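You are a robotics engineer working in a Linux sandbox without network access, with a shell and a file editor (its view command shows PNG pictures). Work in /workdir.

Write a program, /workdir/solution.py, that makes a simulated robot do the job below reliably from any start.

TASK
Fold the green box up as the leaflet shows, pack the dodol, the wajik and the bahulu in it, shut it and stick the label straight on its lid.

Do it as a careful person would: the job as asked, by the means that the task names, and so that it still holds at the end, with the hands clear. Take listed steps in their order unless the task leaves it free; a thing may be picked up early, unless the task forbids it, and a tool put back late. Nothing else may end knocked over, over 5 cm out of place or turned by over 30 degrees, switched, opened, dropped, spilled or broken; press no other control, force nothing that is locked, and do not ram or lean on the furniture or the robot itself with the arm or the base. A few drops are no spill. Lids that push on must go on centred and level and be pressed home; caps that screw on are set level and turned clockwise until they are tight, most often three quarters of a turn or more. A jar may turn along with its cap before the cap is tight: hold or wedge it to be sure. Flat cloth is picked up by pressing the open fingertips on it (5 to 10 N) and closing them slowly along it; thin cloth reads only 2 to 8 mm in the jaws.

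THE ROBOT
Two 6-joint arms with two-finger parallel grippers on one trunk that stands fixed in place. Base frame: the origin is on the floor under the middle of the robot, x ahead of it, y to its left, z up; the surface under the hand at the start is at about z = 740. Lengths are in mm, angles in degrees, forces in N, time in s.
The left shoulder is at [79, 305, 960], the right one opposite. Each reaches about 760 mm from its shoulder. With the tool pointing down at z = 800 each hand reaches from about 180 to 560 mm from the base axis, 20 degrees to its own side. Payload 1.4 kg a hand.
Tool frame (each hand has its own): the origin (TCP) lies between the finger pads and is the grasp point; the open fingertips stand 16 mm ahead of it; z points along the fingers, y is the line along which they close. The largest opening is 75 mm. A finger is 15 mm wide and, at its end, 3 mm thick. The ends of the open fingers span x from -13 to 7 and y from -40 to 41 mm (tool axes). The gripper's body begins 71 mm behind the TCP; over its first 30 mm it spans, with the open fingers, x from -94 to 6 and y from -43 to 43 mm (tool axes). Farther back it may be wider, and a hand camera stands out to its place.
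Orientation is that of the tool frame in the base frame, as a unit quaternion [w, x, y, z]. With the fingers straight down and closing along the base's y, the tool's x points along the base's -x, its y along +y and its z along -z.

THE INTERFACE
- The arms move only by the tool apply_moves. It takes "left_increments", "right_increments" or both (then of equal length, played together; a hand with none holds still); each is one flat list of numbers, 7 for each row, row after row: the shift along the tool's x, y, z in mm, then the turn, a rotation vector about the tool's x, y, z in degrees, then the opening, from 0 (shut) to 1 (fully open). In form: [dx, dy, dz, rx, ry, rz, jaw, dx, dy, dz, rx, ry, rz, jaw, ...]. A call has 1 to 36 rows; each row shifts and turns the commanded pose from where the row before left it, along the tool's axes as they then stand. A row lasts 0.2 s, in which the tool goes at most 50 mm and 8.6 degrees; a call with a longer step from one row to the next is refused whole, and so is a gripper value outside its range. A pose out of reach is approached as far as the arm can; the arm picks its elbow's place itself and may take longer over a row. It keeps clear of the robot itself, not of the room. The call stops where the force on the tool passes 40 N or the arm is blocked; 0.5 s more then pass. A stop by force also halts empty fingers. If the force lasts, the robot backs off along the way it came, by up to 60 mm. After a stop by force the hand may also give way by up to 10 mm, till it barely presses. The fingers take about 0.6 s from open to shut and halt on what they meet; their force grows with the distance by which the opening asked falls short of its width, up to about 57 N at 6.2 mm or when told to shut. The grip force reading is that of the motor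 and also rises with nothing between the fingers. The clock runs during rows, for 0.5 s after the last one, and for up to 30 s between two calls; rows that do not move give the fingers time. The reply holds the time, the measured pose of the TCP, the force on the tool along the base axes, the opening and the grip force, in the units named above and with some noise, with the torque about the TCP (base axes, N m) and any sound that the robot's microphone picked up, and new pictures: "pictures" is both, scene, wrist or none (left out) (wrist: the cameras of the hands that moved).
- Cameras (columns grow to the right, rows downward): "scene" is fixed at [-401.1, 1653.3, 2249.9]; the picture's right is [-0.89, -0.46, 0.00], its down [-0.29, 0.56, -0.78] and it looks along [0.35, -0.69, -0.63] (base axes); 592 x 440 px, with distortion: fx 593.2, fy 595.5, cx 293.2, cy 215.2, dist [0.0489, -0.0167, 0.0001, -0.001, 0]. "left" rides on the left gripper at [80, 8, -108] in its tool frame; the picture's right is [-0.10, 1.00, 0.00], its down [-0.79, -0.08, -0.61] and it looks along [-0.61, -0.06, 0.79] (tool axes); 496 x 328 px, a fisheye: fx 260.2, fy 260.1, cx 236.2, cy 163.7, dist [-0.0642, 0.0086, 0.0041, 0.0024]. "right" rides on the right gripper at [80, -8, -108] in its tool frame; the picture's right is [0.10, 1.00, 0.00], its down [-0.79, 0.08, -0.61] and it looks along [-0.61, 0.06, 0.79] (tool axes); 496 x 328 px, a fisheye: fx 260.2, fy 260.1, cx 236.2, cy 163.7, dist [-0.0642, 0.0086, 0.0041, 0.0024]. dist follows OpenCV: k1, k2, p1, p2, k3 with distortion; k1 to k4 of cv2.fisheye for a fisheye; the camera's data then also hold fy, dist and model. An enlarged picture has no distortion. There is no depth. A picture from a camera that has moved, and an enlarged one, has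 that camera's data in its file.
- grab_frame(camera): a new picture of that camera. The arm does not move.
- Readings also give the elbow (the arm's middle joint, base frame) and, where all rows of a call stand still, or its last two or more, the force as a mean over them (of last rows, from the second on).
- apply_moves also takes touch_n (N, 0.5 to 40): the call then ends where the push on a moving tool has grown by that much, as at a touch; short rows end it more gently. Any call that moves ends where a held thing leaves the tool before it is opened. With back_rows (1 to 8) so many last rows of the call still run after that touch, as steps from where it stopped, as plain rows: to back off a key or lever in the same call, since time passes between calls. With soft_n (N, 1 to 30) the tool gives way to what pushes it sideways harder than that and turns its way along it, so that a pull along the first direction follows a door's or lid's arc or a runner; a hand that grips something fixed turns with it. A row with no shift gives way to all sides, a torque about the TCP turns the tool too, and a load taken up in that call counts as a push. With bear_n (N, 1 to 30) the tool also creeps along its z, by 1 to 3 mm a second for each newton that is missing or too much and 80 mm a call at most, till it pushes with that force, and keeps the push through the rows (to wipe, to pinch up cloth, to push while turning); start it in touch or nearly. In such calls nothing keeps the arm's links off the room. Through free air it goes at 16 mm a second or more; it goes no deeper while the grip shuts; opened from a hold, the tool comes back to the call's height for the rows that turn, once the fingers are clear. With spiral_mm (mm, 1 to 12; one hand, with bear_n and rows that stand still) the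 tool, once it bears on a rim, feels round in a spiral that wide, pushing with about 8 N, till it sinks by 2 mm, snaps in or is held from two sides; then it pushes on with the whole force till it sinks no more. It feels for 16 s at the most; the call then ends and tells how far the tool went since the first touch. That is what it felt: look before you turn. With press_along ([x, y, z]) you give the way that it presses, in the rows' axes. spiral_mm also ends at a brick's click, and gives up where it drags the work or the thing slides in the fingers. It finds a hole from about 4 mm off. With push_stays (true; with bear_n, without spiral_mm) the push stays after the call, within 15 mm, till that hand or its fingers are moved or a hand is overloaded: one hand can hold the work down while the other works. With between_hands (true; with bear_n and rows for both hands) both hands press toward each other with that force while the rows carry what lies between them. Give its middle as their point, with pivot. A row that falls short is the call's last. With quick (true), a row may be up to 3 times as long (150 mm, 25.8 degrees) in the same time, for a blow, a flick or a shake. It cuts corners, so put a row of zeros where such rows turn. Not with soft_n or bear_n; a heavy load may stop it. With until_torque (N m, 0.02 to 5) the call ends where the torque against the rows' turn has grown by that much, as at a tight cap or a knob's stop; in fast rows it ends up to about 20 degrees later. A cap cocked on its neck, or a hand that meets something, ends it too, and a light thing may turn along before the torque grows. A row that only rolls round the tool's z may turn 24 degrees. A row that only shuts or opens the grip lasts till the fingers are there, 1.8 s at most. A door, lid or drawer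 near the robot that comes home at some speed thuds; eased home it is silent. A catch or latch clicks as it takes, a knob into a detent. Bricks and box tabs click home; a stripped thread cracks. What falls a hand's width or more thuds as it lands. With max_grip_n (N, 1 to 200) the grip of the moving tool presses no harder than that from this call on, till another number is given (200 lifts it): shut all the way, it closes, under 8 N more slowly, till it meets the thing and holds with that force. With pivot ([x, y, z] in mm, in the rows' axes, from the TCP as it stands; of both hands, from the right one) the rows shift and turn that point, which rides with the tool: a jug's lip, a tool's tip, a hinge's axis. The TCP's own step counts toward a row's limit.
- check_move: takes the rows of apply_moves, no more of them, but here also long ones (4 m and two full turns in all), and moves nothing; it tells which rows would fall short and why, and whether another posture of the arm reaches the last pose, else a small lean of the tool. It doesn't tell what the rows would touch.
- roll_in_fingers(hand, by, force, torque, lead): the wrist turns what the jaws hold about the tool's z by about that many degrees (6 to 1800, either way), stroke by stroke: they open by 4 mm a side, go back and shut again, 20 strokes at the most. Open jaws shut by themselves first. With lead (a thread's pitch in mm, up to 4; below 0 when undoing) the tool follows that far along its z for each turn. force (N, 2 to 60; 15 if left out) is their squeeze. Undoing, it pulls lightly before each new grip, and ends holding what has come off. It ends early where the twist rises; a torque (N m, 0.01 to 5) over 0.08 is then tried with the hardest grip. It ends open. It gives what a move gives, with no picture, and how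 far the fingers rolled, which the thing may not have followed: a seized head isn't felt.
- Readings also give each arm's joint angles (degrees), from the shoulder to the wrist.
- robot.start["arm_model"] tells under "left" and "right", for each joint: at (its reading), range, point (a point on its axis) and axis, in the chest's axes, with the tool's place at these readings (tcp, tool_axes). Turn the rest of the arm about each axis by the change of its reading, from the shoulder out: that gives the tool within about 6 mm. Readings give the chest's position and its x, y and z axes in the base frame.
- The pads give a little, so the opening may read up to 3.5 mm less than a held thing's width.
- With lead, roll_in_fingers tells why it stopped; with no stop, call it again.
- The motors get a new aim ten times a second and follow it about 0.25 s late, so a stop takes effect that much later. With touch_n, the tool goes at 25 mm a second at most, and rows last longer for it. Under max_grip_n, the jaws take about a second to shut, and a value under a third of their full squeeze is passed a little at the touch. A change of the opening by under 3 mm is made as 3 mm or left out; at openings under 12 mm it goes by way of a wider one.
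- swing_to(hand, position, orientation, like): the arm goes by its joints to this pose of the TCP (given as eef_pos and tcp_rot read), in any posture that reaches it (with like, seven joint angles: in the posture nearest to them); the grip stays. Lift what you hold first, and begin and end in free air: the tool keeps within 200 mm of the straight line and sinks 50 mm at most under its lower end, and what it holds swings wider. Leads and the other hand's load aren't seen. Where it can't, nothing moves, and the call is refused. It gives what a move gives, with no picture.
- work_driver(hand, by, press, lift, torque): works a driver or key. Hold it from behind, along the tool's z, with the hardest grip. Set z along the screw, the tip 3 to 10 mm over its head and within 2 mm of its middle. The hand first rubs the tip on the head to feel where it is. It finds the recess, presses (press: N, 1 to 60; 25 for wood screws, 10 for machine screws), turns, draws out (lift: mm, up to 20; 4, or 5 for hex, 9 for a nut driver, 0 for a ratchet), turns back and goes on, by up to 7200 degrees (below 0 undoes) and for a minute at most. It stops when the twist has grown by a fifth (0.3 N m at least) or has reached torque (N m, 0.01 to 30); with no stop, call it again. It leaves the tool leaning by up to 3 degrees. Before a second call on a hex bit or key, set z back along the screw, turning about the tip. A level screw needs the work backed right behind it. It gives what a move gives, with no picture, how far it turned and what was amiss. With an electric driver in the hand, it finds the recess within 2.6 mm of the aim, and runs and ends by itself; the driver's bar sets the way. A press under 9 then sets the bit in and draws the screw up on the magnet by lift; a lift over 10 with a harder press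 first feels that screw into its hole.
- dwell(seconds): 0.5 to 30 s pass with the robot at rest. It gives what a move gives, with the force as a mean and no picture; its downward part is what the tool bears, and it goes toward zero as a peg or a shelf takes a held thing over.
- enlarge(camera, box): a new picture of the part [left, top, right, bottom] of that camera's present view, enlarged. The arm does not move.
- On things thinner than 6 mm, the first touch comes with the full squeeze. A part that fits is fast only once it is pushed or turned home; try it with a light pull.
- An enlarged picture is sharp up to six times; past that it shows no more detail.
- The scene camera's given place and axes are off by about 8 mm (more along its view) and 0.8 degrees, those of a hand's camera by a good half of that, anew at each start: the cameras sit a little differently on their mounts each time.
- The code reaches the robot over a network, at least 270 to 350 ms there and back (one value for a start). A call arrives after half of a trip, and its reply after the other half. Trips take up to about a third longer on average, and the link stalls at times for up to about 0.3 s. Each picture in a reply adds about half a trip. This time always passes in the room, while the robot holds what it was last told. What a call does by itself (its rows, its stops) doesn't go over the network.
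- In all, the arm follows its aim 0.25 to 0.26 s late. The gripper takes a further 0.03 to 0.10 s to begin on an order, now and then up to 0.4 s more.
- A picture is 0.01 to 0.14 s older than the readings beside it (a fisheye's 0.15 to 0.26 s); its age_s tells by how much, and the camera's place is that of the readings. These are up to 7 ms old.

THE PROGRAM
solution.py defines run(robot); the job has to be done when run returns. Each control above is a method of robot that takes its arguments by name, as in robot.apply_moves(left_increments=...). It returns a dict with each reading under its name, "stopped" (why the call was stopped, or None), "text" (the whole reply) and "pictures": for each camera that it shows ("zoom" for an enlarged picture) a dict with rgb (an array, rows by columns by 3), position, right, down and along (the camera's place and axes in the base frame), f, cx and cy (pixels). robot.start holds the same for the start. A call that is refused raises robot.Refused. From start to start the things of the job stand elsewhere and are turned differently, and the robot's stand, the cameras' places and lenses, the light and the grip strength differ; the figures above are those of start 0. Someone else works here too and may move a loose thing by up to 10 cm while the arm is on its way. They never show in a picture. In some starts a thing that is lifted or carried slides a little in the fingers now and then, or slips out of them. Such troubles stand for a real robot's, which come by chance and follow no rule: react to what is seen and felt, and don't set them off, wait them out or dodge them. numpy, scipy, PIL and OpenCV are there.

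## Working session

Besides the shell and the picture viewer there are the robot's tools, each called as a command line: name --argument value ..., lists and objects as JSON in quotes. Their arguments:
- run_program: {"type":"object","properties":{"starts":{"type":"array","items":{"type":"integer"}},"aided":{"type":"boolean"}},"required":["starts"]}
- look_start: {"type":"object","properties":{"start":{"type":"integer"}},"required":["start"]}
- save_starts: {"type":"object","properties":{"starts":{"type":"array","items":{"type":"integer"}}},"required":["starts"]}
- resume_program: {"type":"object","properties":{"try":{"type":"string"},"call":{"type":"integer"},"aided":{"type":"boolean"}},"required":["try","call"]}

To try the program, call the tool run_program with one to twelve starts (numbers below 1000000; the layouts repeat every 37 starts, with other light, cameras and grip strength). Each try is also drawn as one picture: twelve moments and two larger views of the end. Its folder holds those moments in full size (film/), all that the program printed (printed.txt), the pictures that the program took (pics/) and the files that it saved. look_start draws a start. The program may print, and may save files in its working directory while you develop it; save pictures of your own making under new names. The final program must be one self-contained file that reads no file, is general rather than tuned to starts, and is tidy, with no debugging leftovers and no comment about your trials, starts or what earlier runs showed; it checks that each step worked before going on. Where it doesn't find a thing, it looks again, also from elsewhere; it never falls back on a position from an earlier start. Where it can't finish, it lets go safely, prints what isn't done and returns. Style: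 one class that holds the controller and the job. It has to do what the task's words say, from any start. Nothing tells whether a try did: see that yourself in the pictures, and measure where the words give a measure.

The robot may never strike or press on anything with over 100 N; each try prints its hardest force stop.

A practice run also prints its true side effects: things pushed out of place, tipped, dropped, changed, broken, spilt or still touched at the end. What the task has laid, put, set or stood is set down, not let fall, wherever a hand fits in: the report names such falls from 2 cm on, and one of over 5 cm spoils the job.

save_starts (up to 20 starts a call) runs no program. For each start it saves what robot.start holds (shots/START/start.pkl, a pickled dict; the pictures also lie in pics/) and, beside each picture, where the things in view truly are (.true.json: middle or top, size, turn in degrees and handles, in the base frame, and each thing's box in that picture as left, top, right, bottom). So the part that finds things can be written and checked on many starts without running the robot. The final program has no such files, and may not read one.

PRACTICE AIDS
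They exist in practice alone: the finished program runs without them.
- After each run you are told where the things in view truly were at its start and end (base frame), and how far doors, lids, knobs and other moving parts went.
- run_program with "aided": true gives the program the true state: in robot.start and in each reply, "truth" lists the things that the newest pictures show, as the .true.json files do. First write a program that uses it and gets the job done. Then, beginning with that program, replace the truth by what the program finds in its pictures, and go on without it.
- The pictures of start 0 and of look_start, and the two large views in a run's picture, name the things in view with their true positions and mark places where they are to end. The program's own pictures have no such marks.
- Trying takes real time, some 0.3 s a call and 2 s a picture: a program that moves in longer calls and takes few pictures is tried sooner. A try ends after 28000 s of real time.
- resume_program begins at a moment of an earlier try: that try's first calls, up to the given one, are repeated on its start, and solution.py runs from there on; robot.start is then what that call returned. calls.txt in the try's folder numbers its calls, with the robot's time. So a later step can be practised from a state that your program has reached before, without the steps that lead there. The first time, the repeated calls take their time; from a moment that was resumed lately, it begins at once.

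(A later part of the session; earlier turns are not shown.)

```bash
cd /workdir; cat src/00_head.py src/01_const.py src/30_plan.py
```

```text
"""Folds the gift box, packs the three sweets, shuts the lid and sticks the label on it.

Lengths are in mm, angles in degrees, forces in N. The box frame lies on the table under the
middle of the box's floor: x along the long side, y toward the lid, z up.
"""
import re
from contextlib import suppress
from types import SimpleNamespace

import cv2
import numpy as np
from scipy.ndimage import map_coordinates
from scipy.sparse import coo_matrix
from scipy.sparse.csgraph import dijkstra
from scipy.spatial import cKDTree
from scipy.spatial.transform import Rotation

HANDS = ("left", "right")
OTHER = {"left": "right", "right": "left"}
SIDE = {"left": 1, "right": -1}
X, Y, Z = np.eye(3)
TABLE = 740.0
TIP = 17.3
OPEN = 75.0


def sin(a):
    return np.sin(np.radians(a))


def cos(a):
    return np.cos(np.radians(a))


def wrap(a):
    return (a + 180) % 360 - 180


def norm(v):
    return np.linalg.norm(v, axis=-1)


def unit(v):
    v = np.asarray(v, float)
    return v / np.maximum(norm(v), 1e-9)[..., None]


def dot(a, b):
    return (a * b).sum(-1)


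def pose(turn=np.eye(3), place=(0, 0, 0)):
    turn, place = np.asarray(turn, float), np.asarray(place, float)
    m = np.zeros(np.broadcast_shapes(turn.shape[:-2], place.shape[:-1]) + (4, 4))
    m[..., :3, :3], m[..., :3, 3], m[..., 3, 3] = turn, place, 1
    return m


def shift(*v):
    return pose(place=v[0] if len(v) == 1 else v)


def spin(axis, angle):
    """Rotation matrices about an axis, or about rotation vectors if the angle is 1."""
    vectors = np.asarray(angle, float)[..., None] * axis
    return Rotation.from_rotvec(vectors.reshape(-1, 3), degrees=True).as_matrix().reshape(*vectors.shape, 3)


def swing(point, axis, angle):
    """The motion that turns about a line."""
    turn = spin(np.asarray(axis, float), angle)
    return pose(turn, point - turn @ point)


def inv(m):
    turn = np.swapaxes(m[..., :3, :3], -1, -2)
    return pose(turn, -(turn @ m[..., :3, 3:])[..., 0])


def carry(m, points):
    return np.asarray(points, float) @ np.swapaxes(m[..., :3, :3], -1, -2) + (
        m[..., None, :3, 3] if np.ndim(points) > 1 else m[..., :3, 3])


def motion(v):
    """A pose from six numbers: rotation vector, shift."""
    return pose(spin(v[..., :3], 1.0), v[..., 3:6])


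def six(m):
    turns = Rotation.from_matrix(m[..., :3, :3].reshape(-1, 3, 3)).as_rotvec(degrees=True)
    return np.concatenate([turns.reshape(*m.shape[:-2], 3), m[..., :3, 3]], -1)


def planar(x, y, yaw, z=TABLE):
    return pose(spin(Z, yaw), np.stack(np.broadcast_arrays(x, y, z), -1))


def heading(m):
    return np.degrees(np.arctan2(m[..., 1, 0], m[..., 0, 0]))


def project(camera, points):
    """Pixels of points that are given in the camera's own frame."""
    off = np.hypot(points[..., 0], points[..., 1]) + 1e-9
    k = camera.get("dist")
    if camera.get("model") == "fisheye":
        t = np.arctan2(off, points[..., 2])
        s = t * t
        scale = t * (1 + s * (k[0] + s * (k[1] + s * (k[2] + s * k[3])))) / off
    else:
        scale = 1 / np.maximum(points[..., 2], 1e-3)
        if k is not None:
            s = np.minimum((off * scale) ** 2, 2)
            scale = scale * (1 + s * (k[0] + s * (k[1] + s * k[4])))
    return points[..., :2] * scale[..., None] * (camera["f"], camera.get("fy", camera["f"])) + (
        camera["cx"], camera["cy"])


def rays(camera, pixels):
    """The ways in which a fisheye sees these pixels, in its own frame."""
    angles = np.arange(90.0)
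    offs = (project(camera, np.c_[sin(angles), 0 * angles, cos(angles)])[:, 0] - camera["cx"]) / camera["f"]
    flat = (pixels - np.array([camera["cx"], camera["cy"]])) / (camera["f"], camera["fy"])
    angles = np.interp(norm(flat), offs, angles)
    return np.c_[unit(flat) * sin(angles)[:, None], cos(angles)]


def camera_pose(camera):
    axes = np.c_[camera["right"], camera["down"], camera["along"]]
    return pose(Rotation.from_matrix(axes).as_matrix(), camera["position"])


def sample(image, pixels, outside=np.nan):
    return map_coordinates(image, [pixels[..., 1], pixels[..., 0]], order=1, cval=outside)


def dotted(line, gap):
    """Points spread along a polyline, and the line's direction at each."""
    points, ways = [], []
    for a, b in zip(line[:-1], line[1:]):
        n = int(norm(b - a) / gap + 0.3)
        points += [a + (b - a) * (k + 0.5) / n for k in range(n)]
        ways += [unit(b - a)] * n
    return np.reshape(points, (-1, line.shape[1])), np.reshape(ways, (-1, line.shape[1]))


def peak(score, offsets, reach):
    """For each row, the place and height of the best peak, nearer ones preferred."""
    score = np.nan_to_num(score)
    inner = score[:, 1:-1]
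    is_peak = (inner >= score[:, :-2]) & (inner > score[:, 2:])
    best = (inner * is_peak * np.exp(-0.5 * (offsets[1:-1] / reach) ** 2)).argmax(1) + 1
    row = np.arange(len(best))
    a, b, c = score[row, best - 1], score[row, best], score[row, best + 1]
    fine = 0.5 * (a - c) / np.minimum(a - 2 * b + c, -1e-9)
    return offsets[best] + (offsets[1] - offsets[0]) * np.clip(fine, -1, 1), b * is_peak[row, best - 1]


# The blank, lying flat. Each panel: its parent, the way in which it extends from its crease,
# the crease's distance from the middle along that way, and its outline from crease end to crease end.
HALF_CARD = 1.5
FLOOR_X, FLOOR_Y, WALL = 98.3, 54.1, 63.1
EAR = [(95, 57), (143, 58), (147, 62), (147, 100), (122, 114), (95, 115.2)]
MIDDLE_PANELS = {
    "front": ("floor", -Y, 54.1, [(-97, -54.1), (-97, -117.3), (-11, -117.3), (-7.5, -109.5), (0, -106.5),
                                  (7.5, -109.5), (11, -117.3), (97, -117.3), (97, -54.1)]),
    "back": ("floor", Y, 54.1, [(97, 54.1), (97, 117.2), (-97, 117.2), (-97, 54.1)]),
    "lid": ("back", Y, 117.2, [(88, 117.2), (88, 221.8), (-88, 221.8), (-88, 117.2)]),
    "tuck": ("lid", Y, 221.8, [(83.5, 221.8), (83.5, 262), (81, 271), (75, 277), (67, 280), (-67, 280),
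                               (-75, 277), (-81, 271), (-83.5, 262), (-83.5, 221.8)]),
}
SIDE_PANELS = {
    "front ear": ("front", 95, [(x, -y) for x, y in EAR[::-1]]),
    "back ear": ("back", 95, EAR),
    "outer": ("floor", 98.3, [(98.3, -55.5), (161.3, -55.5), (161.3, 55.5), (98.3, 55.5)]),
    "top": ("outer", 161.3, [(161.3, -53.5), (168.1, -53.5), (168.1, 53.5), (161.3, 53.5)]),
    "inner": ("top", 168.1, [(168.1, -51.5), (232, -49), (232, 49), (168.1, 51.5)]),
    "wing": ("lid", 87, [(87, 118), (100, 123), (115, 132), (130, 146), (143.5, 165), (143.5, 197), (87, 216.8)]),
}
SLOT = [(89, 17), (89, 39.5), (94, 39.5), (94, 17), (89, 17)]

# The sweets in the order of packing, with the hues of their wrappers (0 is red, 1 yellow), and the things' sizes.
SWEETS = {"dodol": (0.15, 0.55), "wajik": (0.55, 1.0), "bahulu": (-0.3, 0.15)}
SWEET, FEEDER, LABEL = np.array([46.0, 85, 18]), np.array([118.0, 120, 75]), np.array([60.0, 80])

# The left gripper's outline as its camera sees it when it is open, from the fingertips.
GRIPPER_OUTLINE = [
    [(6.5, -62, -75), (7.4, -61.1, -71.3), (7.4, -55.1, -56.6), (7.1, -47.6, -38), (6.7, -44.4, -28.9),
     (6, -40.2, -1.3), (6, -37.5, -1.3), (-7.3, -37.5, -1.6), (-37.1, -37.5, -44.1), (-48.4, -37.5, -60.8)],
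    [(-36.4, 37.5, -47.6), (-8.8, 37.5, -3.4), (6, 37.5, -1.3), (6, 40.2, -1.3), (7.2, 44.4, -29.9),
     (7.6, 49.8, -44), (7.1, 59.8, -67), (6.4, 60.6, -80.6)],
    [(2.3, -17.9, -88.6), (2.3, -1, -88.6)],
    [(8.4, 3.1, -81.7), (8.5, 21, -81.7)],
]

# For each joint: how far its motor and its gear give (degrees per N m), and its dead band from friction.
SOFTNESS = 1 / np.radians([80, 80, 80, 10, 10, 10])
GIVE = np.array([0.1, 0.03, 0.04, 0.25, 0.55, 0.4])
DEAD_BAND = np.array([0.22, 0.9, 0.62, 0.63, 0.48, 0.5])
# How far the fingertips may be told beyond what they press on before the robot takes the arm for blocked.
LONGEST_LAG = 98.0
# What is learnt about an arm: joint offsets, pose of its base, pose of its camera, give under load.
ARM_MEAN = np.r_[np.zeros(18), 0, 0, -0.1, 0.6, 0.9, 0]
ARM_SPREAD = np.r_[np.full(6, 3.0), 1, 1, 1, 15, 15, 8, 0.4, 0.4, 0.4, 4, 4, 6, 0.01, 0.2, 0.3, 0.5, 0.5, 0.5]
LOOK_NOISE = np.r_[np.full(3, 0.15), np.full(3, 0.7)]
PLATE = (np.array([-150, -600, 801]), np.array([151, 600, 864]))

# A crease: its stiffness (N mm per degree and mm of length), the share of a bend that stays, the bend
# that springs back whole, and the time in which that part sets too while the bend is held.
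CREASE, SET_SHARE, YIELD, CREEP = 0.013, 0.6, 15.0, 10.0
# Flaps that are lifted off the table: their length, and where along the crease they can be taken.
FLAPS = {"front": (63.2, (-72, -45, 45, 72)), "tuck": (58.2, (-48, 0, 48)),
         **{f"{h} inner": (60.0, (0,)) for h in HANDS}, **{f"{h} wing": (56.5, (181 * SIDE[h],)) for h in HANDS}}
HOLD, LEVER_PRESS, PINCH_PRESS, SWEET_GRIP, TWIST = 15.0, 19.0, 3.8, 4.0, 450.0
FLAP_TIME, WALL_TIME = 12, 18
# Grips on a sweet: how far the hand leans along it, and how far from its middle it is taken.
GRIP_LEANS, GRIP_OFFSETS = (0, 14, -14, 28, -28, 42, -42, 55, -55), (0, 13, -13, 26, -26)
# How far from the label's middle the fingertips hold it and how far it follows them as they leave; the middle of the shut lid's top.
LABEL_GRIP, LABEL_DRAG, LID = 23.0, 3.0, np.array([0, 1.8, WALL + 2 * HALF_CARD])


class Snag(Exception):
    """A step that did not go as planned."""


def to(goal=None, **more):
    """A waypoint: goal (pose of the fingertips), force, at (where it acts), jaw, step, rows, angles (of the box)."""
    return dict(more, goal=goal)


def aimed(along, x):
    """The turn of a hand with its fingers along a way and its camera toward x."""
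    along = unit(along)
    x = unit(x - along * dot(along, np.asarray(x, float))[..., None])
    return np.stack(np.broadcast_arrays(x, np.cross(along, x), along), -1)


def placed(turn, place, at=(0, 0, 0)):
    """The pose with this turn that puts the hand's point `at` on a place."""
    return pose(turn, place) @ shift(-np.asarray(at, float))


def choices(*lists):
    """All the combinations of some values, as one array for each list."""
    return [v.ravel() for v in np.meshgrid(*(np.asarray(v) for v in lists), indexing="ij")]


def uprights(tilts=(14, 28)):
    """Turns of a hand that points more or less down, and their tilts."""
    tilt, way, roll = choices((0, *tilts), range(0, 360, 45), range(0, 360, 45))
    tilt, way, roll = (v[(tilt > 0) | (way == 0)] for v in (tilt, way, roll))
    return spin(np.c_[cos(way), sin(way), 0 * way], tilt) @ spin(Z, roll) @ spin(Y, 180), tilt


def block(place, size):
    return place, size * (-0.5, -0.5, 0), size * (0.5, 0.5, 1)


def box_distance(points, low, high):
    gap = np.maximum(low - points, points - high)
    return norm(np.maximum(gap, 0)) + np.minimum(gap.max(-1), 0)


class Packer:
    """The controller of the two arms, and the job."""

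    # ---------------------------------------------------------------- choosing how to do a step

    def step(self, title, run, costs, touch=(), held=False, **phases):
        """A step in the box frame. Its waypoints hold one pose for each of its variants."""
        last = dict(force=np.zeros(3), at=np.zeros(3), angles={})
        for way in sum(phases.values(), []):
            way.update({k: v for k, v in last.items() if way.get(k) is None})
            last = {k: way[k] for k in ("goal", "jaw", "force", "at", "angles")}
        ways = sum(phases.values(), [])
        ways = ways[:1] + [b for a, b in zip(ways, ways[1:]) if b["goal"] is not a["goal"] or b["jaw"] != a["jaw"]]
        s = SimpleNamespace(title=title, run=run, phases=phases, touch=touch, held=held, holders=None, variety=2 + 4 * held,
                            after={}, disturbs=(), mishaps=(), needs=(), spots=None, hold=HOLD, held_from=0,
                            goals=np.stack([way["goal"] for way in ways], 1),
                            slabs=[self.slabs(way["angles"]) for way in ways],
                            jaws=np.tile([float(way["jaw"]) for way in ways], (len(costs), 1)),
                            forces=np.array([way["force"] for way in ways], float),
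                            at=np.stack([np.broadcast_to(way["at"], (len(costs), 3)) for way in ways], 1))
        s.gaps = {h: np.min([self.gap(self.hand_balls(h, s.goals[:, k], s.jaws[:, k]), slabs, touch)
                             for k, slabs in enumerate(s.slabs)], 0) for h in HANDS}
        s.costs = {h: costs - np.minimum(s.gaps[h], 8) for h in HANDS}
        return s

    def holders(self, step):
        """The ways in which fingertips, shut or spread, can press the box to the table while a step is done."""
        if step.holders is None:
            spots = [(x, y, 2 * HALF_CARD) for x in (-152, -120, -80, -45, -15, 15, 45, 80, 120, 152) for y in (-38, -14, 14, 38)]
            spots += [(-SIDE[h] * 95, y, WALL + 2 * HALF_CARD) for h in HANDS for y in (-14, 6)
                      if self.flap_angle(h + " inner") > 165 and h + " outer" not in step.touch]
            spots = step.spots or spots
            grips = [(0, tilt, jaw) for tilt in (0, 14, -14, 27, -27) for jaw in (45, 70)] + [(0, 0, 0)]
            grips += [(tilt * sin(way), tilt * cos(way), 0) for tilt in (14, 27, 39) for way in range(0, 360, 45)]
            spot, roll, grip = choices(range(len(spots)), range(0, 360, 30), range(len(grips)))
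            places, tilts, jaws = np.array(spots)[spot], np.array(grips)[grip] * (1, 1, 0), np.array(grips)[grip, 2]
            at = np.c_[-6.3 * np.sign(tilts[:, 1].round()), 2.7 * np.sign(tilts[:, 0].round()), 0 * jaws]
            goals, on_top = placed(spin(Z, roll) @ spin(Y, 180) @ spin(tilts, -1.0), places, at), places[:, 2] > WALL
            span = abs(goals[:, :2, 1]) * jaws[:, None] / 2
            left, right = (86 if any(h + " outer" in slabs for slabs in step.slabs) else 155 for h in HANDS)
            good = np.where(on_top, span[:, 0] < 1, ((places[:, :2] - span > (-left, -47)) & (places[:, :2] + span < (right, 47))).all(1))
            gaps = np.where(jaws == 0 if step.spots else good, 99.0, 0)
            slabs = {(name, slab[0].round().tobytes()): slab for s in step.slabs[::2] for name, slab in s.items()}
            for key in list(slabs)[::-1]:
                k = np.flatnonzero(gaps > 2)
                balls = self.hand_balls("left", shift(Z * 12 * on_top[k, None]) @ goals[k], jaws[k])
                gaps[k] = np.minimum(gaps[k], self.gap(balls, {key: slabs[key]}))
            good = gaps > 2
            costs = norm(tilts) / 5 * (1 + 2 * on_top) + 4 * on_top + abs(places[:, 1]) / 14 - np.minimum(gaps, 8)
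            step.holders = SimpleNamespace(
                variety=8, touch=(), goals=np.stack([shift(0, 0, 35) @ goals, goals], 1)[good],
                slabs=[step.slabs[0], slabs], jaws=np.c_[jaws, jaws][good], forces=np.array([0 * Z, -step.hold * Z]),
                at=np.stack([at, at], 1)[good], gaps=dict.fromkeys(HANDS, gaps[good]), costs=dict.fromkeys(HANDS, costs[good]))
        return step.holders

    def variants(self, step, h, place, margin, count, bias=None):
        """Some of the variants of a step that a hand can do with the box at a place, the best first."""
        index = np.flatnonzero(step.gaps[h] > 0)
        for keys in ([0], [len(step.forces) // 2, -1], slice(None)):
            if not len(index):
                return []
            q, spare = self.motor_angles(h, place @ step.goals[index][:, keys])
            good = (spare.min(1) > 2 + margin / 2) & (abs(np.diff(q, axis=1)).max((1, 2), initial=0) < 200)
            index, q, spare = index[good], q[good], spare[good].min(1)
        costs = step.costs[h][index] - np.minimum(spare, 10)
        ranks = costs + self.random.uniform(0, step.variety, len(costs))
        if bias is not None:
            ranks += bias[index]
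        order, found = np.argsort(ranks), []
        for part in np.split(order, range(count, len(order), count))[:4]:
            if len(found) >= count / 2 or not len(part):
                break
            push = self.torques(self.arms[h], q[part], step.forces @ place[:3, :3].T, step.at[index[part]])
            body = self.body(h, q[part], step.jaws[index[part]], push)
            room = self.room(body, step.touch).min(1)
            arm = carry(inv(place), body[:, :, 1, len(self.hand):])
            for k, slabs in enumerate(step.slabs):
                for frame, low, high in slabs.values():
                    room = np.minimum(room, box_distance(carry(inv(frame), arm[:, k]), low, high).min(1) - 42)
            found += [SimpleNamespace(step=step, hand=h, index=index[v], body=body[i], holder=None,
                                      cost=costs[v] - min(room[i], 15)) for i, v in enumerate(part) if room[i] > margin]
        return sorted(found, key=lambda job: job.cost)

    def arrange(self, step, place, margin=0):
        """The best way to do a step with the box at a place, or None. One of the steps that it needs must be possible too."""
        jobs = []
        for h in HANDS:
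            found = self.variants(step, h, place, margin, 12)[:12]
            if found and step.held:
                spots = self.holders(step).goals[:, 1]
                twists = np.array([abs(np.cross(step.goals[job.index, :, :3, 3] - spots[:, None, :3, 3], step.forces)[..., 2]).max(1)
                                   for job in found])
                twists = np.maximum(twists - 4 * step.holders.jaws[:, 0], 0)
                twists = twists / 25 + 199 * (twists > TWIST)
                middle = np.mean([job.body[:, 1, len(self.fingers):len(self.hand)] for job in found], (0, 1, 2))
                away = np.minimum(norm(carry(place @ spots, (-30, 0, -130)) - middle), 260)
                holders = [holder for bias in (twists.min(0) - away / 8, -away / 4)
                           for holder in self.variants(step.holders, OTHER[h], place, margin, 24, bias)[:24]]
                if not holders:
                    continue
                bodies = np.array([holder.body[1] for holder in holders])[:, None]
                for job, twist in zip(found, twists):
                    gaps = self.apart(job.body[step.held_from::3], bodies).min(1)
                    costs = (np.array([holder.cost + twist[holder.index] for holder in holders])
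                             - np.minimum(gaps, 15) + 199 * (gaps < margin))
                    job.holder, job.cost = holders[costs.argmin()], job.cost + costs.min()
                found = [job for job in found if job.cost < 110 and self.apart(job.body[step.held_from:, None], job.holder.body).min() > margin]
            jobs += found
        if jobs and step.needs and not any(self.arrange(later, place, margin + 3) for later in step.needs):
            return None
        return min(jobs, key=lambda job: job.cost, default=None)

    def prospects(self, step, places):
        """For many places of the box, the reach that the arms have to spare for a step at best."""
        best = np.full(len(places), -99.0)
        for h in HANDS:
            index = self.random.permutation(np.flatnonzero(step.gaps[h] > 0))[:30]
            k, v = choices(range(len(places)), index)
            spare, count = np.full(len(k), 99.0), len(step.forces)
            for key in (count * 2 // 3, 0, count // 2, count - 1):
                if len(k):
                    goals = places[k] @ step.goals[v, key]
                    trunk = box_distance(carry(goals, self.hand[-8:, :3]), *PLATE).min(-1) - 45
                    spare = np.min([spare, self.motor_angles(h, goals)[1], trunk], 0)
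                    k, v, spare = k[spare > 4], v[spare > 4], spare[spare > 4]
            np.maximum.at(best, k, spare)
        return np.minimum(best, np.max([self.prospects(later, places) for later in step.needs], 0)) if step.needs else best

    # ---------------------------------------------------------------- doing a step

    def approach(self, job):
        job.place, job.slip, job.holding = self.box, np.eye(4), False
        self.reach(job.hand, self.box @ job.step.goals[job.index, 0], job.step.jaws[job.index, 0], job.body)

    def begin(self, job):
        """Brings a hand to its step, with a last look at the box from where it is done."""
        h, planned, angles = job.hand, self.box, dict(self.angles)
        self.approach(job)
        view = self.shoot(h)
        fit = self.look(h, view=view)
        job.place = self.eye(view) @ inv(fit.eye) if fit else self.box
        if (norm(carry(job.place, self.edges.points) - carry(planned, self.edges.points)).max() > 25
                or any(abs(self.angles[name] - angles[name]) > 10 for name in job.step.after)):
            raise Snag("the box is not as it was")
        self.touched = True

    def hold(self, job):
        """Presses the box to the table with the other hand."""
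        holder = job.holder
        above, goal = self.box @ holder.step.goals[holder.index]
        self.travel(holder.hand, above, holder.step.jaws[holder.index, 0])
        self.move({holder.hand: [shift(0, 0, 7) @ goal, to(goal, force=-3 * Z, at=holder.step.at[holder.index, 1], rows=2),
                                 to(force=-job.step.hold * Z, rows=2)]}, 15)
        job.holding = True

    def play(self, job, phase, **options):
        """Does one phase of a step. The holder pushes back, and a pinching hand keeps the box from turning about it."""
        ways = [dict(way, goal=job.place @ way["goal"][job.index] @ job.slip, force=job.place[:3, :3] @ way["force"],
                     at=np.broadcast_to(way["at"], (len(way["goal"]), 3))[job.index]) for way in job.step.phases[phase]]
        plans = {job.hand: ways}
        if job.holding:
            spot = self.arms[job.holder.hand].goal[:3, 3]
            for way in ways if "pinch" in job.step.phases else ():
                way["twist"] = 0.75 * np.cross(spot - way["goal"][:3, 3], way["force"])[2]
            plans[job.holder.hand] = [to(force=-job.step.hold * Z - row[1][:3] * (0.5, 0.5, 0))
                                      for row in self.expand(job.hand, ways, 14)]
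        self.move(plans, 14, **options)

    def bend(self, job):
        """Plays the phases that bend creases, holding where told, and lets go."""
        for phase, seconds in job.step.holds.items():
            self.play(job, phase)
            if seconds:
                self.settle(job.hand, within=2.5)
                self.wait(seconds)
        self.play(job, "leave")
        self.end(job)

    def end(self, job):
        if job.holding:
            h = job.holder.hand
            self.move({h: [to(force=0 * Z, rows=2), shift(0, 0, 40) @ self.arms[h].goal]})

    def recover(self, snag):
        """Lets go after a step that went wrong and draws both hands back."""
        print("trying again:", snag)
        for h in HANDS:
            with suppress(Snag):
                if not self.arms[h].load:
                    self.move({h: to(force=0 * Z, jaw=max(self.width(h), 30), rows=3)}, max_grip_n=200)
                    self.resync(h)
        for h in sorted(HANDS, key=lambda h: -self.arms[h].goal[2, 3]):
            a, other = self.arms[h], self.stance(OTHER[h])
            if a.load or (self.gap(self.stance(h)[1], self.box_slabs()) > 25 and a.goal[2, 3] > TABLE + 50):
                continue
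            aside = unit((a.goal - self.arms[OTHER[h]].goal)[:3, 3] * (1, 1, 0))
            ways = np.array([a.goal @ shift(0, 0, -50), shift(0, 0, 45) @ a.goal @ shift(0, 0, -30), shift(0, 0, 60) @ a.goal,
                             shift(aside * 25 + Z * 55) @ a.goal])
            q, spare = self.motor_angles(h, ways)
            body = self.body(h, q, a.jaw)
            spare = np.min([spare, self.apart(body, other), self.room(body), 0 * spare], 0)
            with suppress(Snag):
                self.move({h: ways[spare.argmax()]}, 12)
        self.touched = True

    # ---------------------------------------------------------------- moving the box

    def box_room(self, places):
        """What the box has to spare from each thing about it and from the table's edge, at these places."""
        poses = np.array(list(self.folded().values()))[self.edges.panel]
        points = (poses[:, :3, :3] @ self.edges.points[..., None])[..., 0] + poses[:, :3, 3]
        points = points[np.unique((points / 24).round(), axis=0, return_index=True)[1]]
        points = points[norm(np.maximum(abs(points[:, :2] - (0, 40)) - (70, 60), 0)) > 0].astype(np.float32)
        gaps = [box_distance(carry((inv(frame) @ places).astype(np.float32), points), *np.float32([low, high])).min(-1) - 12
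                for frame, low, high in (*self.obstacles.values(), (np.eye(4), *PLATE))]
        floor = carry(places, np.c_[self.panels["floor"].outline, np.zeros(4)])
        weight = carry(places, points.mean(0))[..., 0]
        return np.stack([*gaps, floor[..., 0].min(-1) - self.table_edge - 5, weight - self.table_edge - 80], -1)

    def slide_map(self):
        """A grid of places for the box, how far it has to slide to each, and each one's predecessor on the way."""
        middle = np.array([0, 50 * cos(min(self.angles["back"], 90)), 0])
        x, y, yaw = *carry(self.box, middle)[:2], heading(self.box)
        axes = (x + 20 * np.arange(-((x - 200) // 20), 1 + max(540 - x, 0) // 20),
                y + 20 * np.arange(-(max(y + 180, 0) // 20), 1 + max(180 - y, 0) // 20), yaw + 8.0 * np.arange(-16, 17))
        grid = np.stack(choices(*axes), -1)
        places, start = planar(*grid.T) @ shift(-middle), norm(grid - (x, y, yaw)).argmin()
        room = np.vstack([self.box_room(part) for part in np.array_split(places, 12)])
        free = np.flatnonzero((room >= np.minimum(room[start] - 2, 0)).all(1))
        room = room[free].min(1)
        i, j = cKDTree(grid[free] / (20, 20, 8)).query_pairs(1.8, output_type="ndarray").T
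        lengths = norm((grid[free[i]] - grid[free[j]]) * (1, 1, 2)) * (1 + np.clip(12 - room[i], 0, 30) / 12)
        far, before = dijkstra(coo_matrix((lengths, (i, j)), (len(free),) * 2), False, np.searchsorted(free, start), True)
        return places[free], far + 3 * np.clip(15 - room, 0, 30), before

    def slide_job(self, grips, way):
        """The best of some grips with which a hand can take the box along a way, or along most of it."""
        jobs = []
        for job in grips:
            h, grip = job.hand, job.step.goals[job.index, -2]
            q, spare = self.motor_angles(h, np.stack([way, shift(0, 0, 55) @ way]) @ grip)
            body = self.body(h, q[0], 40)
            jumps = abs(np.diff(q[0], axis=0, prepend=q[0, :1])).max(1)
            count = np.cumprod((spare.min(0) > 3) & (jumps < 100) & (self.room(body) > 0)).sum()
            if count > 1:
                jobs.append(SimpleNamespace(**{**vars(job), "body": np.concatenate([job.body, body[:count]]), "way": way[:count]}))
                if count == len(way):
                    break
        return max(jobs, key=lambda job: len(job.way), default=None)

    def shift_for(self, steps):
        """A job that slides the box to where some of these steps can be done, or toward such a place."""
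        grips = sorted((job for step in self.handles() for h in HANDS for job in self.variants(step, h, self.box, 0, 30)),
                       key=lambda job: job.cost)
        if not grips:
            return None
        places, far, before = self.slide_map()
        some = np.flatnonzero(np.isfinite(far) & (before >= 0))
        some = some[np.argsort(self.random.exponential(1, len(some)) * (far[some] + 100) ** 2)[:260]]
        if not len(some):
            return None
        spare = np.array([self.prospects(step, places[some]) for step in steps])
        aims = np.array([next(iter(step.after), step.title) for step in steps])
        worth = sum(np.where(spare[aims == aim].max(0) > 4, 120 + 4 * np.minimum(spare[aims == aim].max(0), 20), 0) for aim in set(aims))
        jobs, tries = [], 0
        for k in np.argsort(far[some] - worth):
            hopeful = [step for step, margin in zip(steps, spare[:, k]) if margin > 4]
            tries += len(hopeful)
            if any(self.arrange(step, places[some[k]], 5) for step in hopeful):
                path = [some[k]]
                while before[path[0]] >= 0:
                    path.insert(0, before[path[0]])
                job = self.slide_job(grips, places[path])
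                if job and len(job.way) == len(path):
                    return job
                jobs += [(len(path) - 1.3 * len(job.way), job)] if job else []
            if len(jobs) > 5 or tries > 150:
                break
        return min(jobs, key=lambda pair: pair[0])[1] if jobs else None

    def slide(self, job):
        self.begin(job)
        self.pinch(job)
        grip = job.step.phases["pinch"][-1]["goal"][job.index] @ job.slip
        self.move({job.hand: [to(place @ grip, force=-1.5 * Z) for place in job.way[1:]] + [to(rows=2)]}, 16)
        job.place = job.way[-1]
        self.box_places.append(np.r_[job.place[:2, 3], heading(job.place)])
        self.adjust()
        self.play(job, "leave")
```

```bash
cd /workdir; cp -r src src_pre_e2; PYTHONPATH=. python3 /tmp/e2.py; cat src/50_pack.py
```

```text
    # ---------------------------------------------------------------- packing

    @staticmethod
    def sweet_grips():
        """The poses of a hand on a sweet, and their costs."""
        lean, offset = choices(GRIP_LEANS, GRIP_OFFSETS)
        return placed(spin(Z, 90) @ spin(Y, 180 + lean), np.c_[0 * lean, offset, 3 + 0 * lean],
                      np.c_[6.3 * np.sign(lean), 0 * lean, 0 * lean]), abs(lean) / 4 + abs(offset) / 3

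    def sweet_step(self, title, name, places, costs, jaws, grips=None):
        """A hand comes down to a sweet at one of some places (box frame), changes its opening and goes up again."""
        poses, grip_costs = self.sweet_grips()
        k, grip = choices(range(len(places)), range(len(poses)) if grips is None else grips)
        goals = places[k] @ poses[grip]
        lifts = ((0, -36, 92), (0, -4, 72), (0, -2, 24)) if title == "put" else ((0, 0, 55), (0, 0, 24))
        ways = [to(shift(lift) @ goals, step=20) for lift in lifts]
        step = self.step(f"{title} the {name}", self.put, costs[k] + grip_costs[grip], (name, *self.packed),
                         above=[dict(ways[0], jaw=jaws[0])], near=ways[1:], down=[to(goals, step=8)],
                         jaw=[to(jaw=jaws[1], rows=2)], up=[dict(way) for way in ways[::-1]])
        step.grips, step.name, step.places, step.down = grip, name, places[k], goals
        return step

    def takes(self, name, grips=None, askew=False):
        """The jobs that take a sweet off the table, the best first. Askew, the fingers turn it as they close."""
        yaw, roll = choices((0, 16, -16, 32, -32), (0, 9, -9)) if askew else np.zeros((2, 1))
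        turns = pose(spin(Z, yaw) @ spin(Y, roll), np.outer(abs(roll) / 2.6, Z))
        places = inv(self.box) @ self.things[name][1] @ np.vstack([turns, pose(spin(Z, 180)) @ turns])
        step = self.sweet_step("take", name, places, np.tile(abs(yaw) / 2 + abs(roll), 2), (OPEN if askew else 68, SWEET[0]), grips)
        return sorted((job for h in HANDS for job in self.variants(step, h, self.box, 0, 60)), key=lambda job: job.cost)

    def take(self, job):
        """Takes a sweet with a light grip, after a last look at it from above."""
        h, name = job.hand, job.step.name
        planned = self.things[name][1]
        self.approach(job)
        view = self.shoot(h)
        seen = view.found.get(name)
        if seen is None and self.sweet_at(view, name, carry(planned, np.outer((-34, -27, 27, 34), Y) + SWEET * Z)).sum() > 1:
            seen = planned
        if seen is None or norm(seen[:3, 3] - planned[:3, 3]) > 20:
            raise Snag(f"the {name} is not where it was")
        turn = wrap(2 * (heading(seen) - heading(planned))) / 2
        job.place = planar(*seen[:2, 3], heading(planned) + turn) @ inv(planned) @ self.box
        for phase in ("near", "down"):
            self.play(job, phase)
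            self.settle(h)
        self.arms[h].load = 40
        self.play(job, "jaw", max_grip_n=SWEET_GRIP)
        self.await_jaws(h)
        self.note(name, None)
        self.check_grip(h, name)
        self.play(job, "up")
        self.check_grip(h, name)

    def nudge_step(self, name, side, end):
        """Shut fingers push a sweet's long side, in the middle or at one end, to where it is easier to take."""
        place, shoulder = self.things[name][1], self.arms["left"].points[0]
        shares = np.array([0, 0.25, 0.5, 0.75, 1])
        moves = swing(-17 * end * Y, Z, 60 * side * end * shares) if end else shift(np.outer(shares, -70 * side * X))
        start, after = (carry(inv(place @ move), shoulder)[:2] for move in moves[[0, -1]])
        turns, tilts = uprights((20, 36, 50, 58))
        turns = spin(Z, np.degrees(np.arctan2(start[1], start[0]))) @ turns
        balls, radii = carry(pose(turns, 8 * Z), self.fingers[:, :3]), self.fingers[:, 3]
        out = SWEET[0] / 2 + np.where(balls[..., 2] - radii < SWEET[2], radii - side * balls[..., 0], 0).max(1).clip(max=13)
        goals = inv(self.box) @ place @ pose(turns, carry(moves, np.c_[side * out, 29 * end + 0 * out, 8 + 0 * out]))
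        clear = shift((inv(self.box) @ place)[:3, 0] * side * 7) @ goals[0]
        costs = tilts / 12 + out / 8 + max(norm(after) - 560, 260 - norm(after), 0) / 2 + abs(unit(after)[0]) * (8 if norm(after) < 625 else -12)
        step = self.step("push the " + name, self.nudge, costs, (name,), above=[to(shift(0, 0, 40) @ clear, jaw=0)], near=[to(clear, step=12)],
                         push=[to(goal, step=9) for goal in goals], leave=[to(shift(0, 0, 50) @ goals[-1])])
        step.name, step.aim = name, place @ moves[-1]
        return step if norm(after) < max(norm(start), 610) else None

    def free_sweet(self, name):
        """Pushes a sweet that can't be taken as it lies, or moves the box away from it."""
        steps = [self.nudge_step(name, side, end) for side in (1, -1) for end in (1, 0, -1)]
        jobs = [self.arrange(step, self.box) for step in steps if step]
        if any(jobs):
            return self.nudge(min(filter(None, jobs), key=lambda job: job.step.costs[job.hand][job.index]))
        self.obstacles[name] = block(self.things[name][1], np.array([170, 170, 200]))
        self.advance([(0, self.spread_step(0))], move=True)

    def nudge(self, job):
        self.approach(job)
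        self.play(job, "near", max_grip_n=200)
        self.settle(job.hand)
        self.play(job, "push")
        self.note(job.step.name, job.step.aim)
        self.play(job, "leave")

    def check_grip(self, h, name):
        if not SWEET[0] - 8 < self.width(h) < SWEET[0] + 5:
            self.arms[h].load = 0
            raise Snag(f"the {name} is not in the fingers")

    def sweet_at(self, view, name, points):
        """Whether a view shows a sweet's wrapper at each of some points."""
        return sample(np.float32(self.wrappers(view)[name]), project(view.camera, carry(inv(self.eye(view)), points)), 0) > 0.5

    def slipped(self, job, view):
        """How far the sweet has slid along itself in the fingers, from where its nearer end is seen."""
        h, step = job.hand, job.step
        sweet = self.where(h) @ inv(step.down[job.index]) @ step.places[job.index]
        way = np.sign(carry(inv(sweet), self.eye(view)[:3, 3])[1])
        offs = np.arange(-18.0, 19)
        height = SWEET[2] * (abs(carry(inv(sweet), self.eye(view)[:3, 3])[1]) < SWEET[1] / 2)
        seen = self.sweet_at(view, step.name, carry(sweet, np.outer(way * (SWEET[1] / 2 + offs), Y) + height * Z))
        return sweet[:3, 1] * way * (offs[seen].max() + 0.5 if seen.any() else 0)

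    def put(self, job):
        """Sets down the sweet that a hand carries."""
        h, a = job.hand, self.arms[job.hand]
        self.begin(job)
        self.check_grip(h, job.step.name)
        job.place = shift(-self.slipped(job, self.shoot(h)) * (1, 1, 0)) @ job.place
        self.play(job, "near")
        self.settle(h)
        self.check_grip(h, job.step.name)
        self.play(job, "down")
        self.move({h: to(force=-1.5 * Z, rows=2)})
        self.note(job.step.name, job.place @ job.step.places[job.index] @ shift(0, 0, -job.step.places[job.index, 2, 3]))
        a.load = 0
        self.play(job, "jaw")
        self.play(job, "up")

    def put_step(self, name, places, costs, takes=None):
        """The step that sets a sweet down at one of some places: with any grip, or with those by which it can be taken."""
        grips = takes and sorted({job.step.grips[job.index] for job in takes})
        step = self.sweet_step("put", name, np.vstack([places, places @ pose(spin(Z, 180))]), np.tile(costs, 2), (SWEET[0], SWEET[0] + 9), grips)
        for h in HANDS if takes else ():
            step.gaps[h][~np.isin(step.grips, [job.step.grips[job.index] for job in takes if job.hand == h])] = -1
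        return step

    def free_spots(self, grips):
        """Poses (box frame) on the free table at which the left hand can take a sweet with one of some grips, and their costs."""
        x, y, yaw = choices(np.arange(self.table_edge + 80, 540, 40), range(100, 520, 40), range(0, 360, 24))
        places = planar(x, y, yaw)
        blocks = [*self.obstacles.values(), *self.box_slabs().values(), block(self.box, np.array([200, 110, 3]))]
        room = np.min([box_distance(carry(inv(frame), places[:, :3, 3] + 30 * Z), low - 200 * Z, high) for frame, low, high in blocks], 0)
        q, spare = self.motor_angles("left", places[:, None] @ self.sweet_grips()[0][grips])
        k = np.flatnonzero((room > 55) & (spare.max(1) > 8))
        k = k[self.room(self.body("left", q[k, spare[k].argmax(1)], OPEN)) > 8]
        costs = self.random.uniform(0, 8, len(k)) - np.minimum(room[k], 130) / 4 - np.minimum(spare[k].max(1), 20) / 2
        best = np.argsort(costs)[:24]
        return inv(self.box) @ places[k[best]], costs[best]

    def shift_sweet(self, take, put, grips):
        """Takes a sweet and sets it down. If that fails with it still held, sets it down on the table."""
        try:
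            self.take(take)
            put.step.run(put)
        except Snag as snag:
            if self.arms[take.hand].load:
                with suppress(Snag):
                    self.check_grip(take.hand, take.step.name)
            self.recover(snag)
            self.inspect(take.hand, {})
            for step in (put.step, self.put_step(take.step.name, *self.free_spots(grips), [take])) * 2:
                step.gaps[take.hand][step.grips != take.step.grips[take.index]], step.gaps[OTHER[take.hand]][:] = -1, -1
                job = self.arms[take.hand].load and self.arrange(step, self.box)
                with suppress(Snag):
                    job and self.put(job)

    def spread_step(self, x):
        """Shut fingers go down between the sweets and open, to make room for one more."""
        y, flip, lean = choices((4, -4, -12), (1, -1), (0, 14, -14, 24, -24, 32, -32))
        goals = placed(spin(Z, 90 * flip) @ spin(Y, 180 + lean), np.c_[x + 0 * y, y, 8 + 0 * y],
                       np.c_[6.3 * np.sign(lean) - 4, 0 * y, 0 * y])
        return self.step("make room", self.play_all, abs(lean) / 4 + abs(y - 4), tuple(SWEETS), above=[to(shift(0, -24, 80) @ goals, jaw=OPEN)],
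                         near=[to(jaw=0, rows=3), to(shift(0, -4, 60) @ goals), to(shift(0, 0, 22) @ goals, step=25)], down=[to(goals, step=8)],
                         spread=[to(jaw=jaw, rows=2) for jaw in (20, 32, 44, 56)] 
                         + [to(jaw=40, rows=2), to(shift(0, -4, 60) @ goals), to(shift(0, -24, 80) @ goals)])

    def play_all(self, job):
        self.begin(job)
        for phase in list(job.step.phases)[1:]:
            self.play(job, phase, max_grip_n=200)
            if phase == "near":
                self.settle(job.hand)

    def pack(self, name):
        """One try at bringing a sweet into the box, or a step toward it. Tells whether it was there already."""
        if name in self.packed:
            return True
        if self.packed:
            self.view_inside()
        xs = np.arange(-34.0, 35)
        ends = [carry(spot, np.outer((-42, 0, 42), Y))[:, 0] for other, spot in self.packed.items() if other != name]
        room = np.min([abs(xs[:, None] - end).min(1) - SWEET[0] / 2 for end in ends] or [99 - xs], 0)
        x, room = xs[room.argmax()], room.max()
        if 6 < room < 30 and self.failures.get("make room", 0) < 3:
            self.advance([(0, self.spread_step(x))])
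            return
        self.seek(name)
        if name in self.packed:
            return
        slot = planar(x, 2, 0, 2 * HALF_CARD + SWEET[2] * (room < 26))[None]
        step = self.put_step(name, slot, np.zeros(1))
        grips = np.unique(step.grips[step.gaps["left"] >= min(step.gaps["left"].max(), 1)])
        takes = self.takes(name, grips)
        step = takes and self.put_step(name, slot, np.zeros(1), takes)
        put = step and self.arrange(step, self.box)
        if takes and not put:
            return self.advance([(0, step)], move=True)
        if not put:
            takes = self.takes(name) or self.takes(name, askew=True)
            put = takes and self.arrange(self.put_step(name, *self.free_spots(grips), takes[:12]), self.box)
        if not put:
            return self.free_sweet(name)
        take = next(job for job in takes if job.hand == put.hand and job.step.grips[job.index] == put.step.grips[put.index])
        self.shift_sweet(take, put, grips)
        self.seek(name)

    # ---------------------------------------------------------------- shutting

    def bend_step(self, name, peak):
        """A hand pinches a flap of the upright lid and bends it, while it presses the box down through the lid."""
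        panel, rest = self.panels[name], self.angles[name]
        leans = np.outer((1, -1), (0, 20, 38, 54) if name == "tuck" else (20, 35, 50, 65))
        ways, grip, _ = self.pinch_ways(name, FLAPS[name][1], np.unique(leans), rest, 28, True)
        after = self.set_by(rest, peak, FLAP_TIME)

        def at(a):
            angles = {name: a, "lid": self.angles["lid"] + 3}
            frames = self.folded(angles)
            force = Y * panel.axis[0] * self.moment(name, a) * (a > after) / 105 - PINCH_PRESS * Z
            return to(frames[name] @ grip, jaw=0, angles=angles, force=force,
                      at=carry(inv(frames[name] @ grip), carry(frames["lid"], self.panels["lid"].hinge + 20 * panel.way * X)))

        loose = min(after + 12, peak)
        step = self.step(
            f"bend {name} to {peak}", self.fold, np.zeros(len(grip)), (name,), above=ways[:1], pinch=ways[1:],
            over=[at(a) for a in np.linspace(rest, peak, 2 + int((peak - rest) / 14))],
            back=[at(a) for a in np.linspace(peak, loose, 4)[1:]], leave=self.letting_go(name, grip, at(loose)["angles"]))
        step.seconds, step.after, step.disturbs = FLAP_TIME, {name: after}, ["lid"]
        return step

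    def shut_step(self, tilt):
        """The front finger pushes the tuck down, both squeeze it to the lid, swing the lid over and steer the tuck in."""
        spot, flip, lean = choices((0, 24, -24, 48, -48), (1, -1), (0, 14, -14, 28, -28))
        x, costs = X * flip[:, None], abs(lean) / 4 + abs(spot) / 8 + abs(tilt) / 3
        upright = aimed(-Z * cos(lean[:, None]) + x * sin(lean[:, None]), x)
        start, rest = self.angles["lid"], self.angles["tuck"]

        def at(lid, tuck, point, finger, jaw, force, **more):
            tip = np.c_[-6.3 * np.sign(lean), finger * np.sign(upright[:, 1, 1]) * jaw / 2, 0 * lean]
            return to(placed(turn(lid) @ upright, point + X * spot[:, None], tip), jaw=jaw, at=tip, force=force,
                      angles={"lid": lid, "tuck": tuck}, **more)

        def turn(lid):
            return spin(X, tilt + np.interp(lid, (46, 67, 70), (0, 13, 0)))

        def on_tuck(tuck, up=0):
            lid = max(start, np.interp(tuck - rest, (0, 18, 50), (0, 20, 14)))
            frames = self.folded({"lid": lid, "tuck": tuck})
            point = carry(frames["tuck"], (self.panels["tuck"].hinge + 44 * Y) * Y)
            way = unit(carry(frames["lid"], self.panels["lid"].hinge) - point)
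            return at(lid, tuck, point + up * Z, -1, OPEN, way * self.moment("tuck", tuck) / 44)

        def on_lid(lid, tuck=None, clear=0, up=0, press=0.6, **more):
            frames, across = self.folded({"lid": lid, "tuck": tuck or 90}), turn(lid) @ Y
            corner, normal = carry(frames["lid"], self.panels["tuck"].hinge * Y + HALF_CARD * Y), frames["tuck"][:3, 2]
            rear = corner - np.interp(lid, (14, 44, 70, 90), (36, 42, 42, 22)) * frames["lid"][:3, 1]
            jaw = min((rear - corner) @ normal / (across @ normal), OPEN) if tuck else OPEN
            return at(lid, tuck or 90, rear + across * clear + Z * up, 1, jaw, frames["lid"][:3, 2] * press, **more)

        first = max(start, 14)
        step = self.step(
            "shut the lid", self.shut, costs, ("lid", "tuck"), above=[on_tuck(rest, 55)], near=[on_tuck(rest, 12)],
            over=[on_tuck(tuck) for tuck in np.linspace(rest, max(rest, 138 - first), 7)],
            tuck=[on_lid(min(first, 46), tuck - max(first - 30, 0), 2, rows=3) for tuck in (126, 146, 164)],
            down=[on_lid(lid, max(178 - lid, 150), 2, rows=2) for lid in (25, 36, 46, 53, 60, 67) if lid > min(first, 46)],
            home=[on_lid(70, 110, rows=2), on_lid(72, rows=3), on_lid(82, rows=2), on_lid(90, press=3, rows=2), on_lid(90, press=14, rows=3), to(rows=2)],
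            leave=[on_lid(90, press=0, rows=2), on_lid(90, None, 0, 60, 0)])
        step.after, step.disturbs, step.mishaps = {"lid": 90}, ["tuck"], [{"lid": angle} for angle in (15, 30, 46, 60, 76)]
        return step

    def shut(self, job):
        self.begin(job)
        for phase in ("near", "over", "tuck", "down", "home", "leave"):
            self.play(job, phase, max_grip_n=200)
            if phase in ("near", "tuck"):
                self.settle(job.hand)
            if phase == "tuck" and self.angles["tuck"] < 88:
                self.wait(8)

    def press_step(self, title, points, force):
        """Shut fingertips press straight down on some points, one after the other."""
        turns, tilts = uprights()
        ways = []
        for point in points:
            ways += [to(pose(turns, point + 9 * Z), force=0 * Z, rows=2), to(pose(turns, point), force=-2 * Z),
                     to(force=-force * Z, rows=2), to(rows=2), to(pose(turns, point + 9 * Z), force=0 * Z, rows=2)]
        return self.step(title, self.play_all, tilts / 3, tuple(self.panels), above=[to(pose(turns, points[0] + 70 * Z), jaw=OPEN)],
                         near=[to(jaw=0, rows=3), to(pose(turns, points[0] + 15 * Z))], press=ways,
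                         leave=[to(pose(turns, points[-1] + 70 * Z))])

    def shut_lid(self):
        """One try at shutting the lid, at a place where it can then be labelled. Tells whether it was shut already."""
        a = self.angles
        if a["lid"] > 86:
            return True
        steps = []
        if a["lid"] < 20:
            steps = [(rank, self.bend_step(side + " wing", peak)) for side in HANDS if a[side + " wing"] < 81
                     for rank, peak in ((0, 154), (1, 146))]
            steps = steps or [(rank, self.bend_step("tuck", peak)) for rank, peak in ((0, 105), (1, 92), (2, 82)) if a["tuck"] < 43]
        if a["lid"] > 64 and not self.failures.get("press the lid home"):
            steps = [(0, self.press_step("press the lid home", [LID - 40 * Y + x * X for x in (0, 55, -55)], 15))]
            steps[0][1].after = {"lid": 90}
        if not steps:
            steps, lay = [(0, self.shut_step(tilt)) for tilt in (0, -5)], self.lay_step(self.peels())
            for _, step in steps:
                step.needs = [lay]
            self.failures.pop("press the lid home", 0)
        self.advance(steps)

    # ---------------------------------------------------------------- labelling

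    @staticmethod
    def label_grips(places):
        """Poses of a hand that holds the end of a label at some places; their slopes, and which finger is below."""
        k, slope, flip = choices(range(len(places)), (45, 35, 55, 65), (1, -1))
        turns = aimed(Y * cos(slope[:, None]) - Z * sin(slope[:, None]), X * flip[:, None])
        return places[k], pose(turns, -LABEL_GRIP * Y), slope, flip

    def peel_step(self):
        """A hand pinches the end of the label that stands out from the feeder, and draws the label off."""
        places, grips, slopes, flips = self.label_grips((inv(self.box) @ self.things["label"][1])[None])
        step = self.step("peel the label", self.peel, abs(slopes - 40) / 2, ("label", "feeder"),
                         above=[to(places @ grips @ shift(0, 0, -60), jaw=44)], near=[to(places @ grips @ shift(0, 0, -25))],
                         on=[to(places @ grips)], pinch=[to(jaw=22, rows=2), to(places @ grips @ shift(0, 0, -1), jaw=0, rows=4)],
                         off=[to(places @ shift(0, -back, up) @ grips, step=6) for back, up in ((6, 8), (18, 30), (30, 85))])
        step.flips = flips
        return step

    def peels(self):
        step = self.peel_step()
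        return sorted((job for h in HANDS for job in self.variants(step, h, self.box, 0, 8)), key=lambda job: job.cost)

    def peel(self, job):
        h = job.hand
        self.approach(job)
        for phase in ("near", "on"):
            self.play(job, phase)
            self.settle(h)
        self.play(job, "pinch", max_grip_n=200)
        self.play(job, "off")

    def lay_step(self, peels, middle=LID):
        """The label's free end is set on the lid and the rest lowered after it; the other hand holds it while the fingers leave."""
        places, grips, slopes, flips = self.label_grips(planar(*middle[:2], np.array([0, 180]), middle[2]))
        free = LABEL[1] / 2 + LABEL_GRIP

        def at(angle, up=0, back=0, jaw=0, **more):
            lifts = np.c_[0 * slopes, LABEL_DRAG + free * (1 - cos(angle)) - back + jaw / 2 * sin(slopes),
                          free * sin(angle) + up + (3 + jaw / 2) * cos(slopes)]
            return to(places @ shift(lifts) @ grips, jaw=jaw, **more)

        step = self.step("lay the label", self.lay, abs(slopes - 45) / 2, tuple(self.panels), True,
                         above=[at(slopes, 40, angles={"lid": 90, "tuck": 90})], near=[at(slopes, 12)],
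                         down=[at(slopes * share, step=6) for share in (1, 0.75, 0.5, 0.25, 0)] + [to(force=-2 * Z, rows=2)],
                         leave=[at(0 * slopes, 1, 0, 20, force=0 * Z, rows=3), at(0 * slopes, 3, 34, 20, step=5), at(0 * slopes, 60, 50, 20)])
        step.spots, step.hold = [middle + (x, y, 0) for x in (0, 16, -16) for y in (-32, -22, 22, 32)], 7.0
        step.held_from = -4
        for h in HANDS:
            step.gaps[h][~np.isin(flips, [job.step.flips[job.index] for job in peels if job.hand == h])] = -1
        step.flips = flips
        return step

    def lay(self, job):
        self.begin(job)
        self.play(job, "near")
        self.settle(job.hand)
        self.play(job, "down")
        with suppress(Snag):
            self.hold(job)
        self.play(job, "leave")
        self.end(job)

    def label_on_lid(self, middle=LID):
        """The label's pose in the box frame, if it is seen lying on the lid."""
        view = self.view_of("right", self.box @ shift(middle), np.r_[LABEL * 1.5, 0], (190, 260))
        if view and self.look("right", view):
            place = self.spot_label(view, carry(self.box, middle), 45, True)
            return None if place is None else inv(self.box) @ place
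        return None

    def stick_label(self, middle=LID):
        """One try at taking the label to the lid and rubbing it on. Tells whether it is there."""
        self.seek_label()
        peels = self.peels()
        lay = self.arrange(self.lay_step(peels, middle), self.box)
        if not lay:
            raise Snag("the label can't be brought to the lid")
        self.peel(next(job for job in peels if job.hand == lay.hand and job.step.flips[job.index] == lay.step.flips[lay.index]))
        self.lay(lay)
        place = self.label_on_lid(middle)
        if place is not None:
            spots = carry(place, [(x, y, 0) for x, y in ((0, 0), (-19, 29), (19, 29), (19, 0), (19, -29), (-19, -29), (-19, 0))])
            self.advance([(0, self.press_step("press the label on", spots, 7))])
        return place is not None
```

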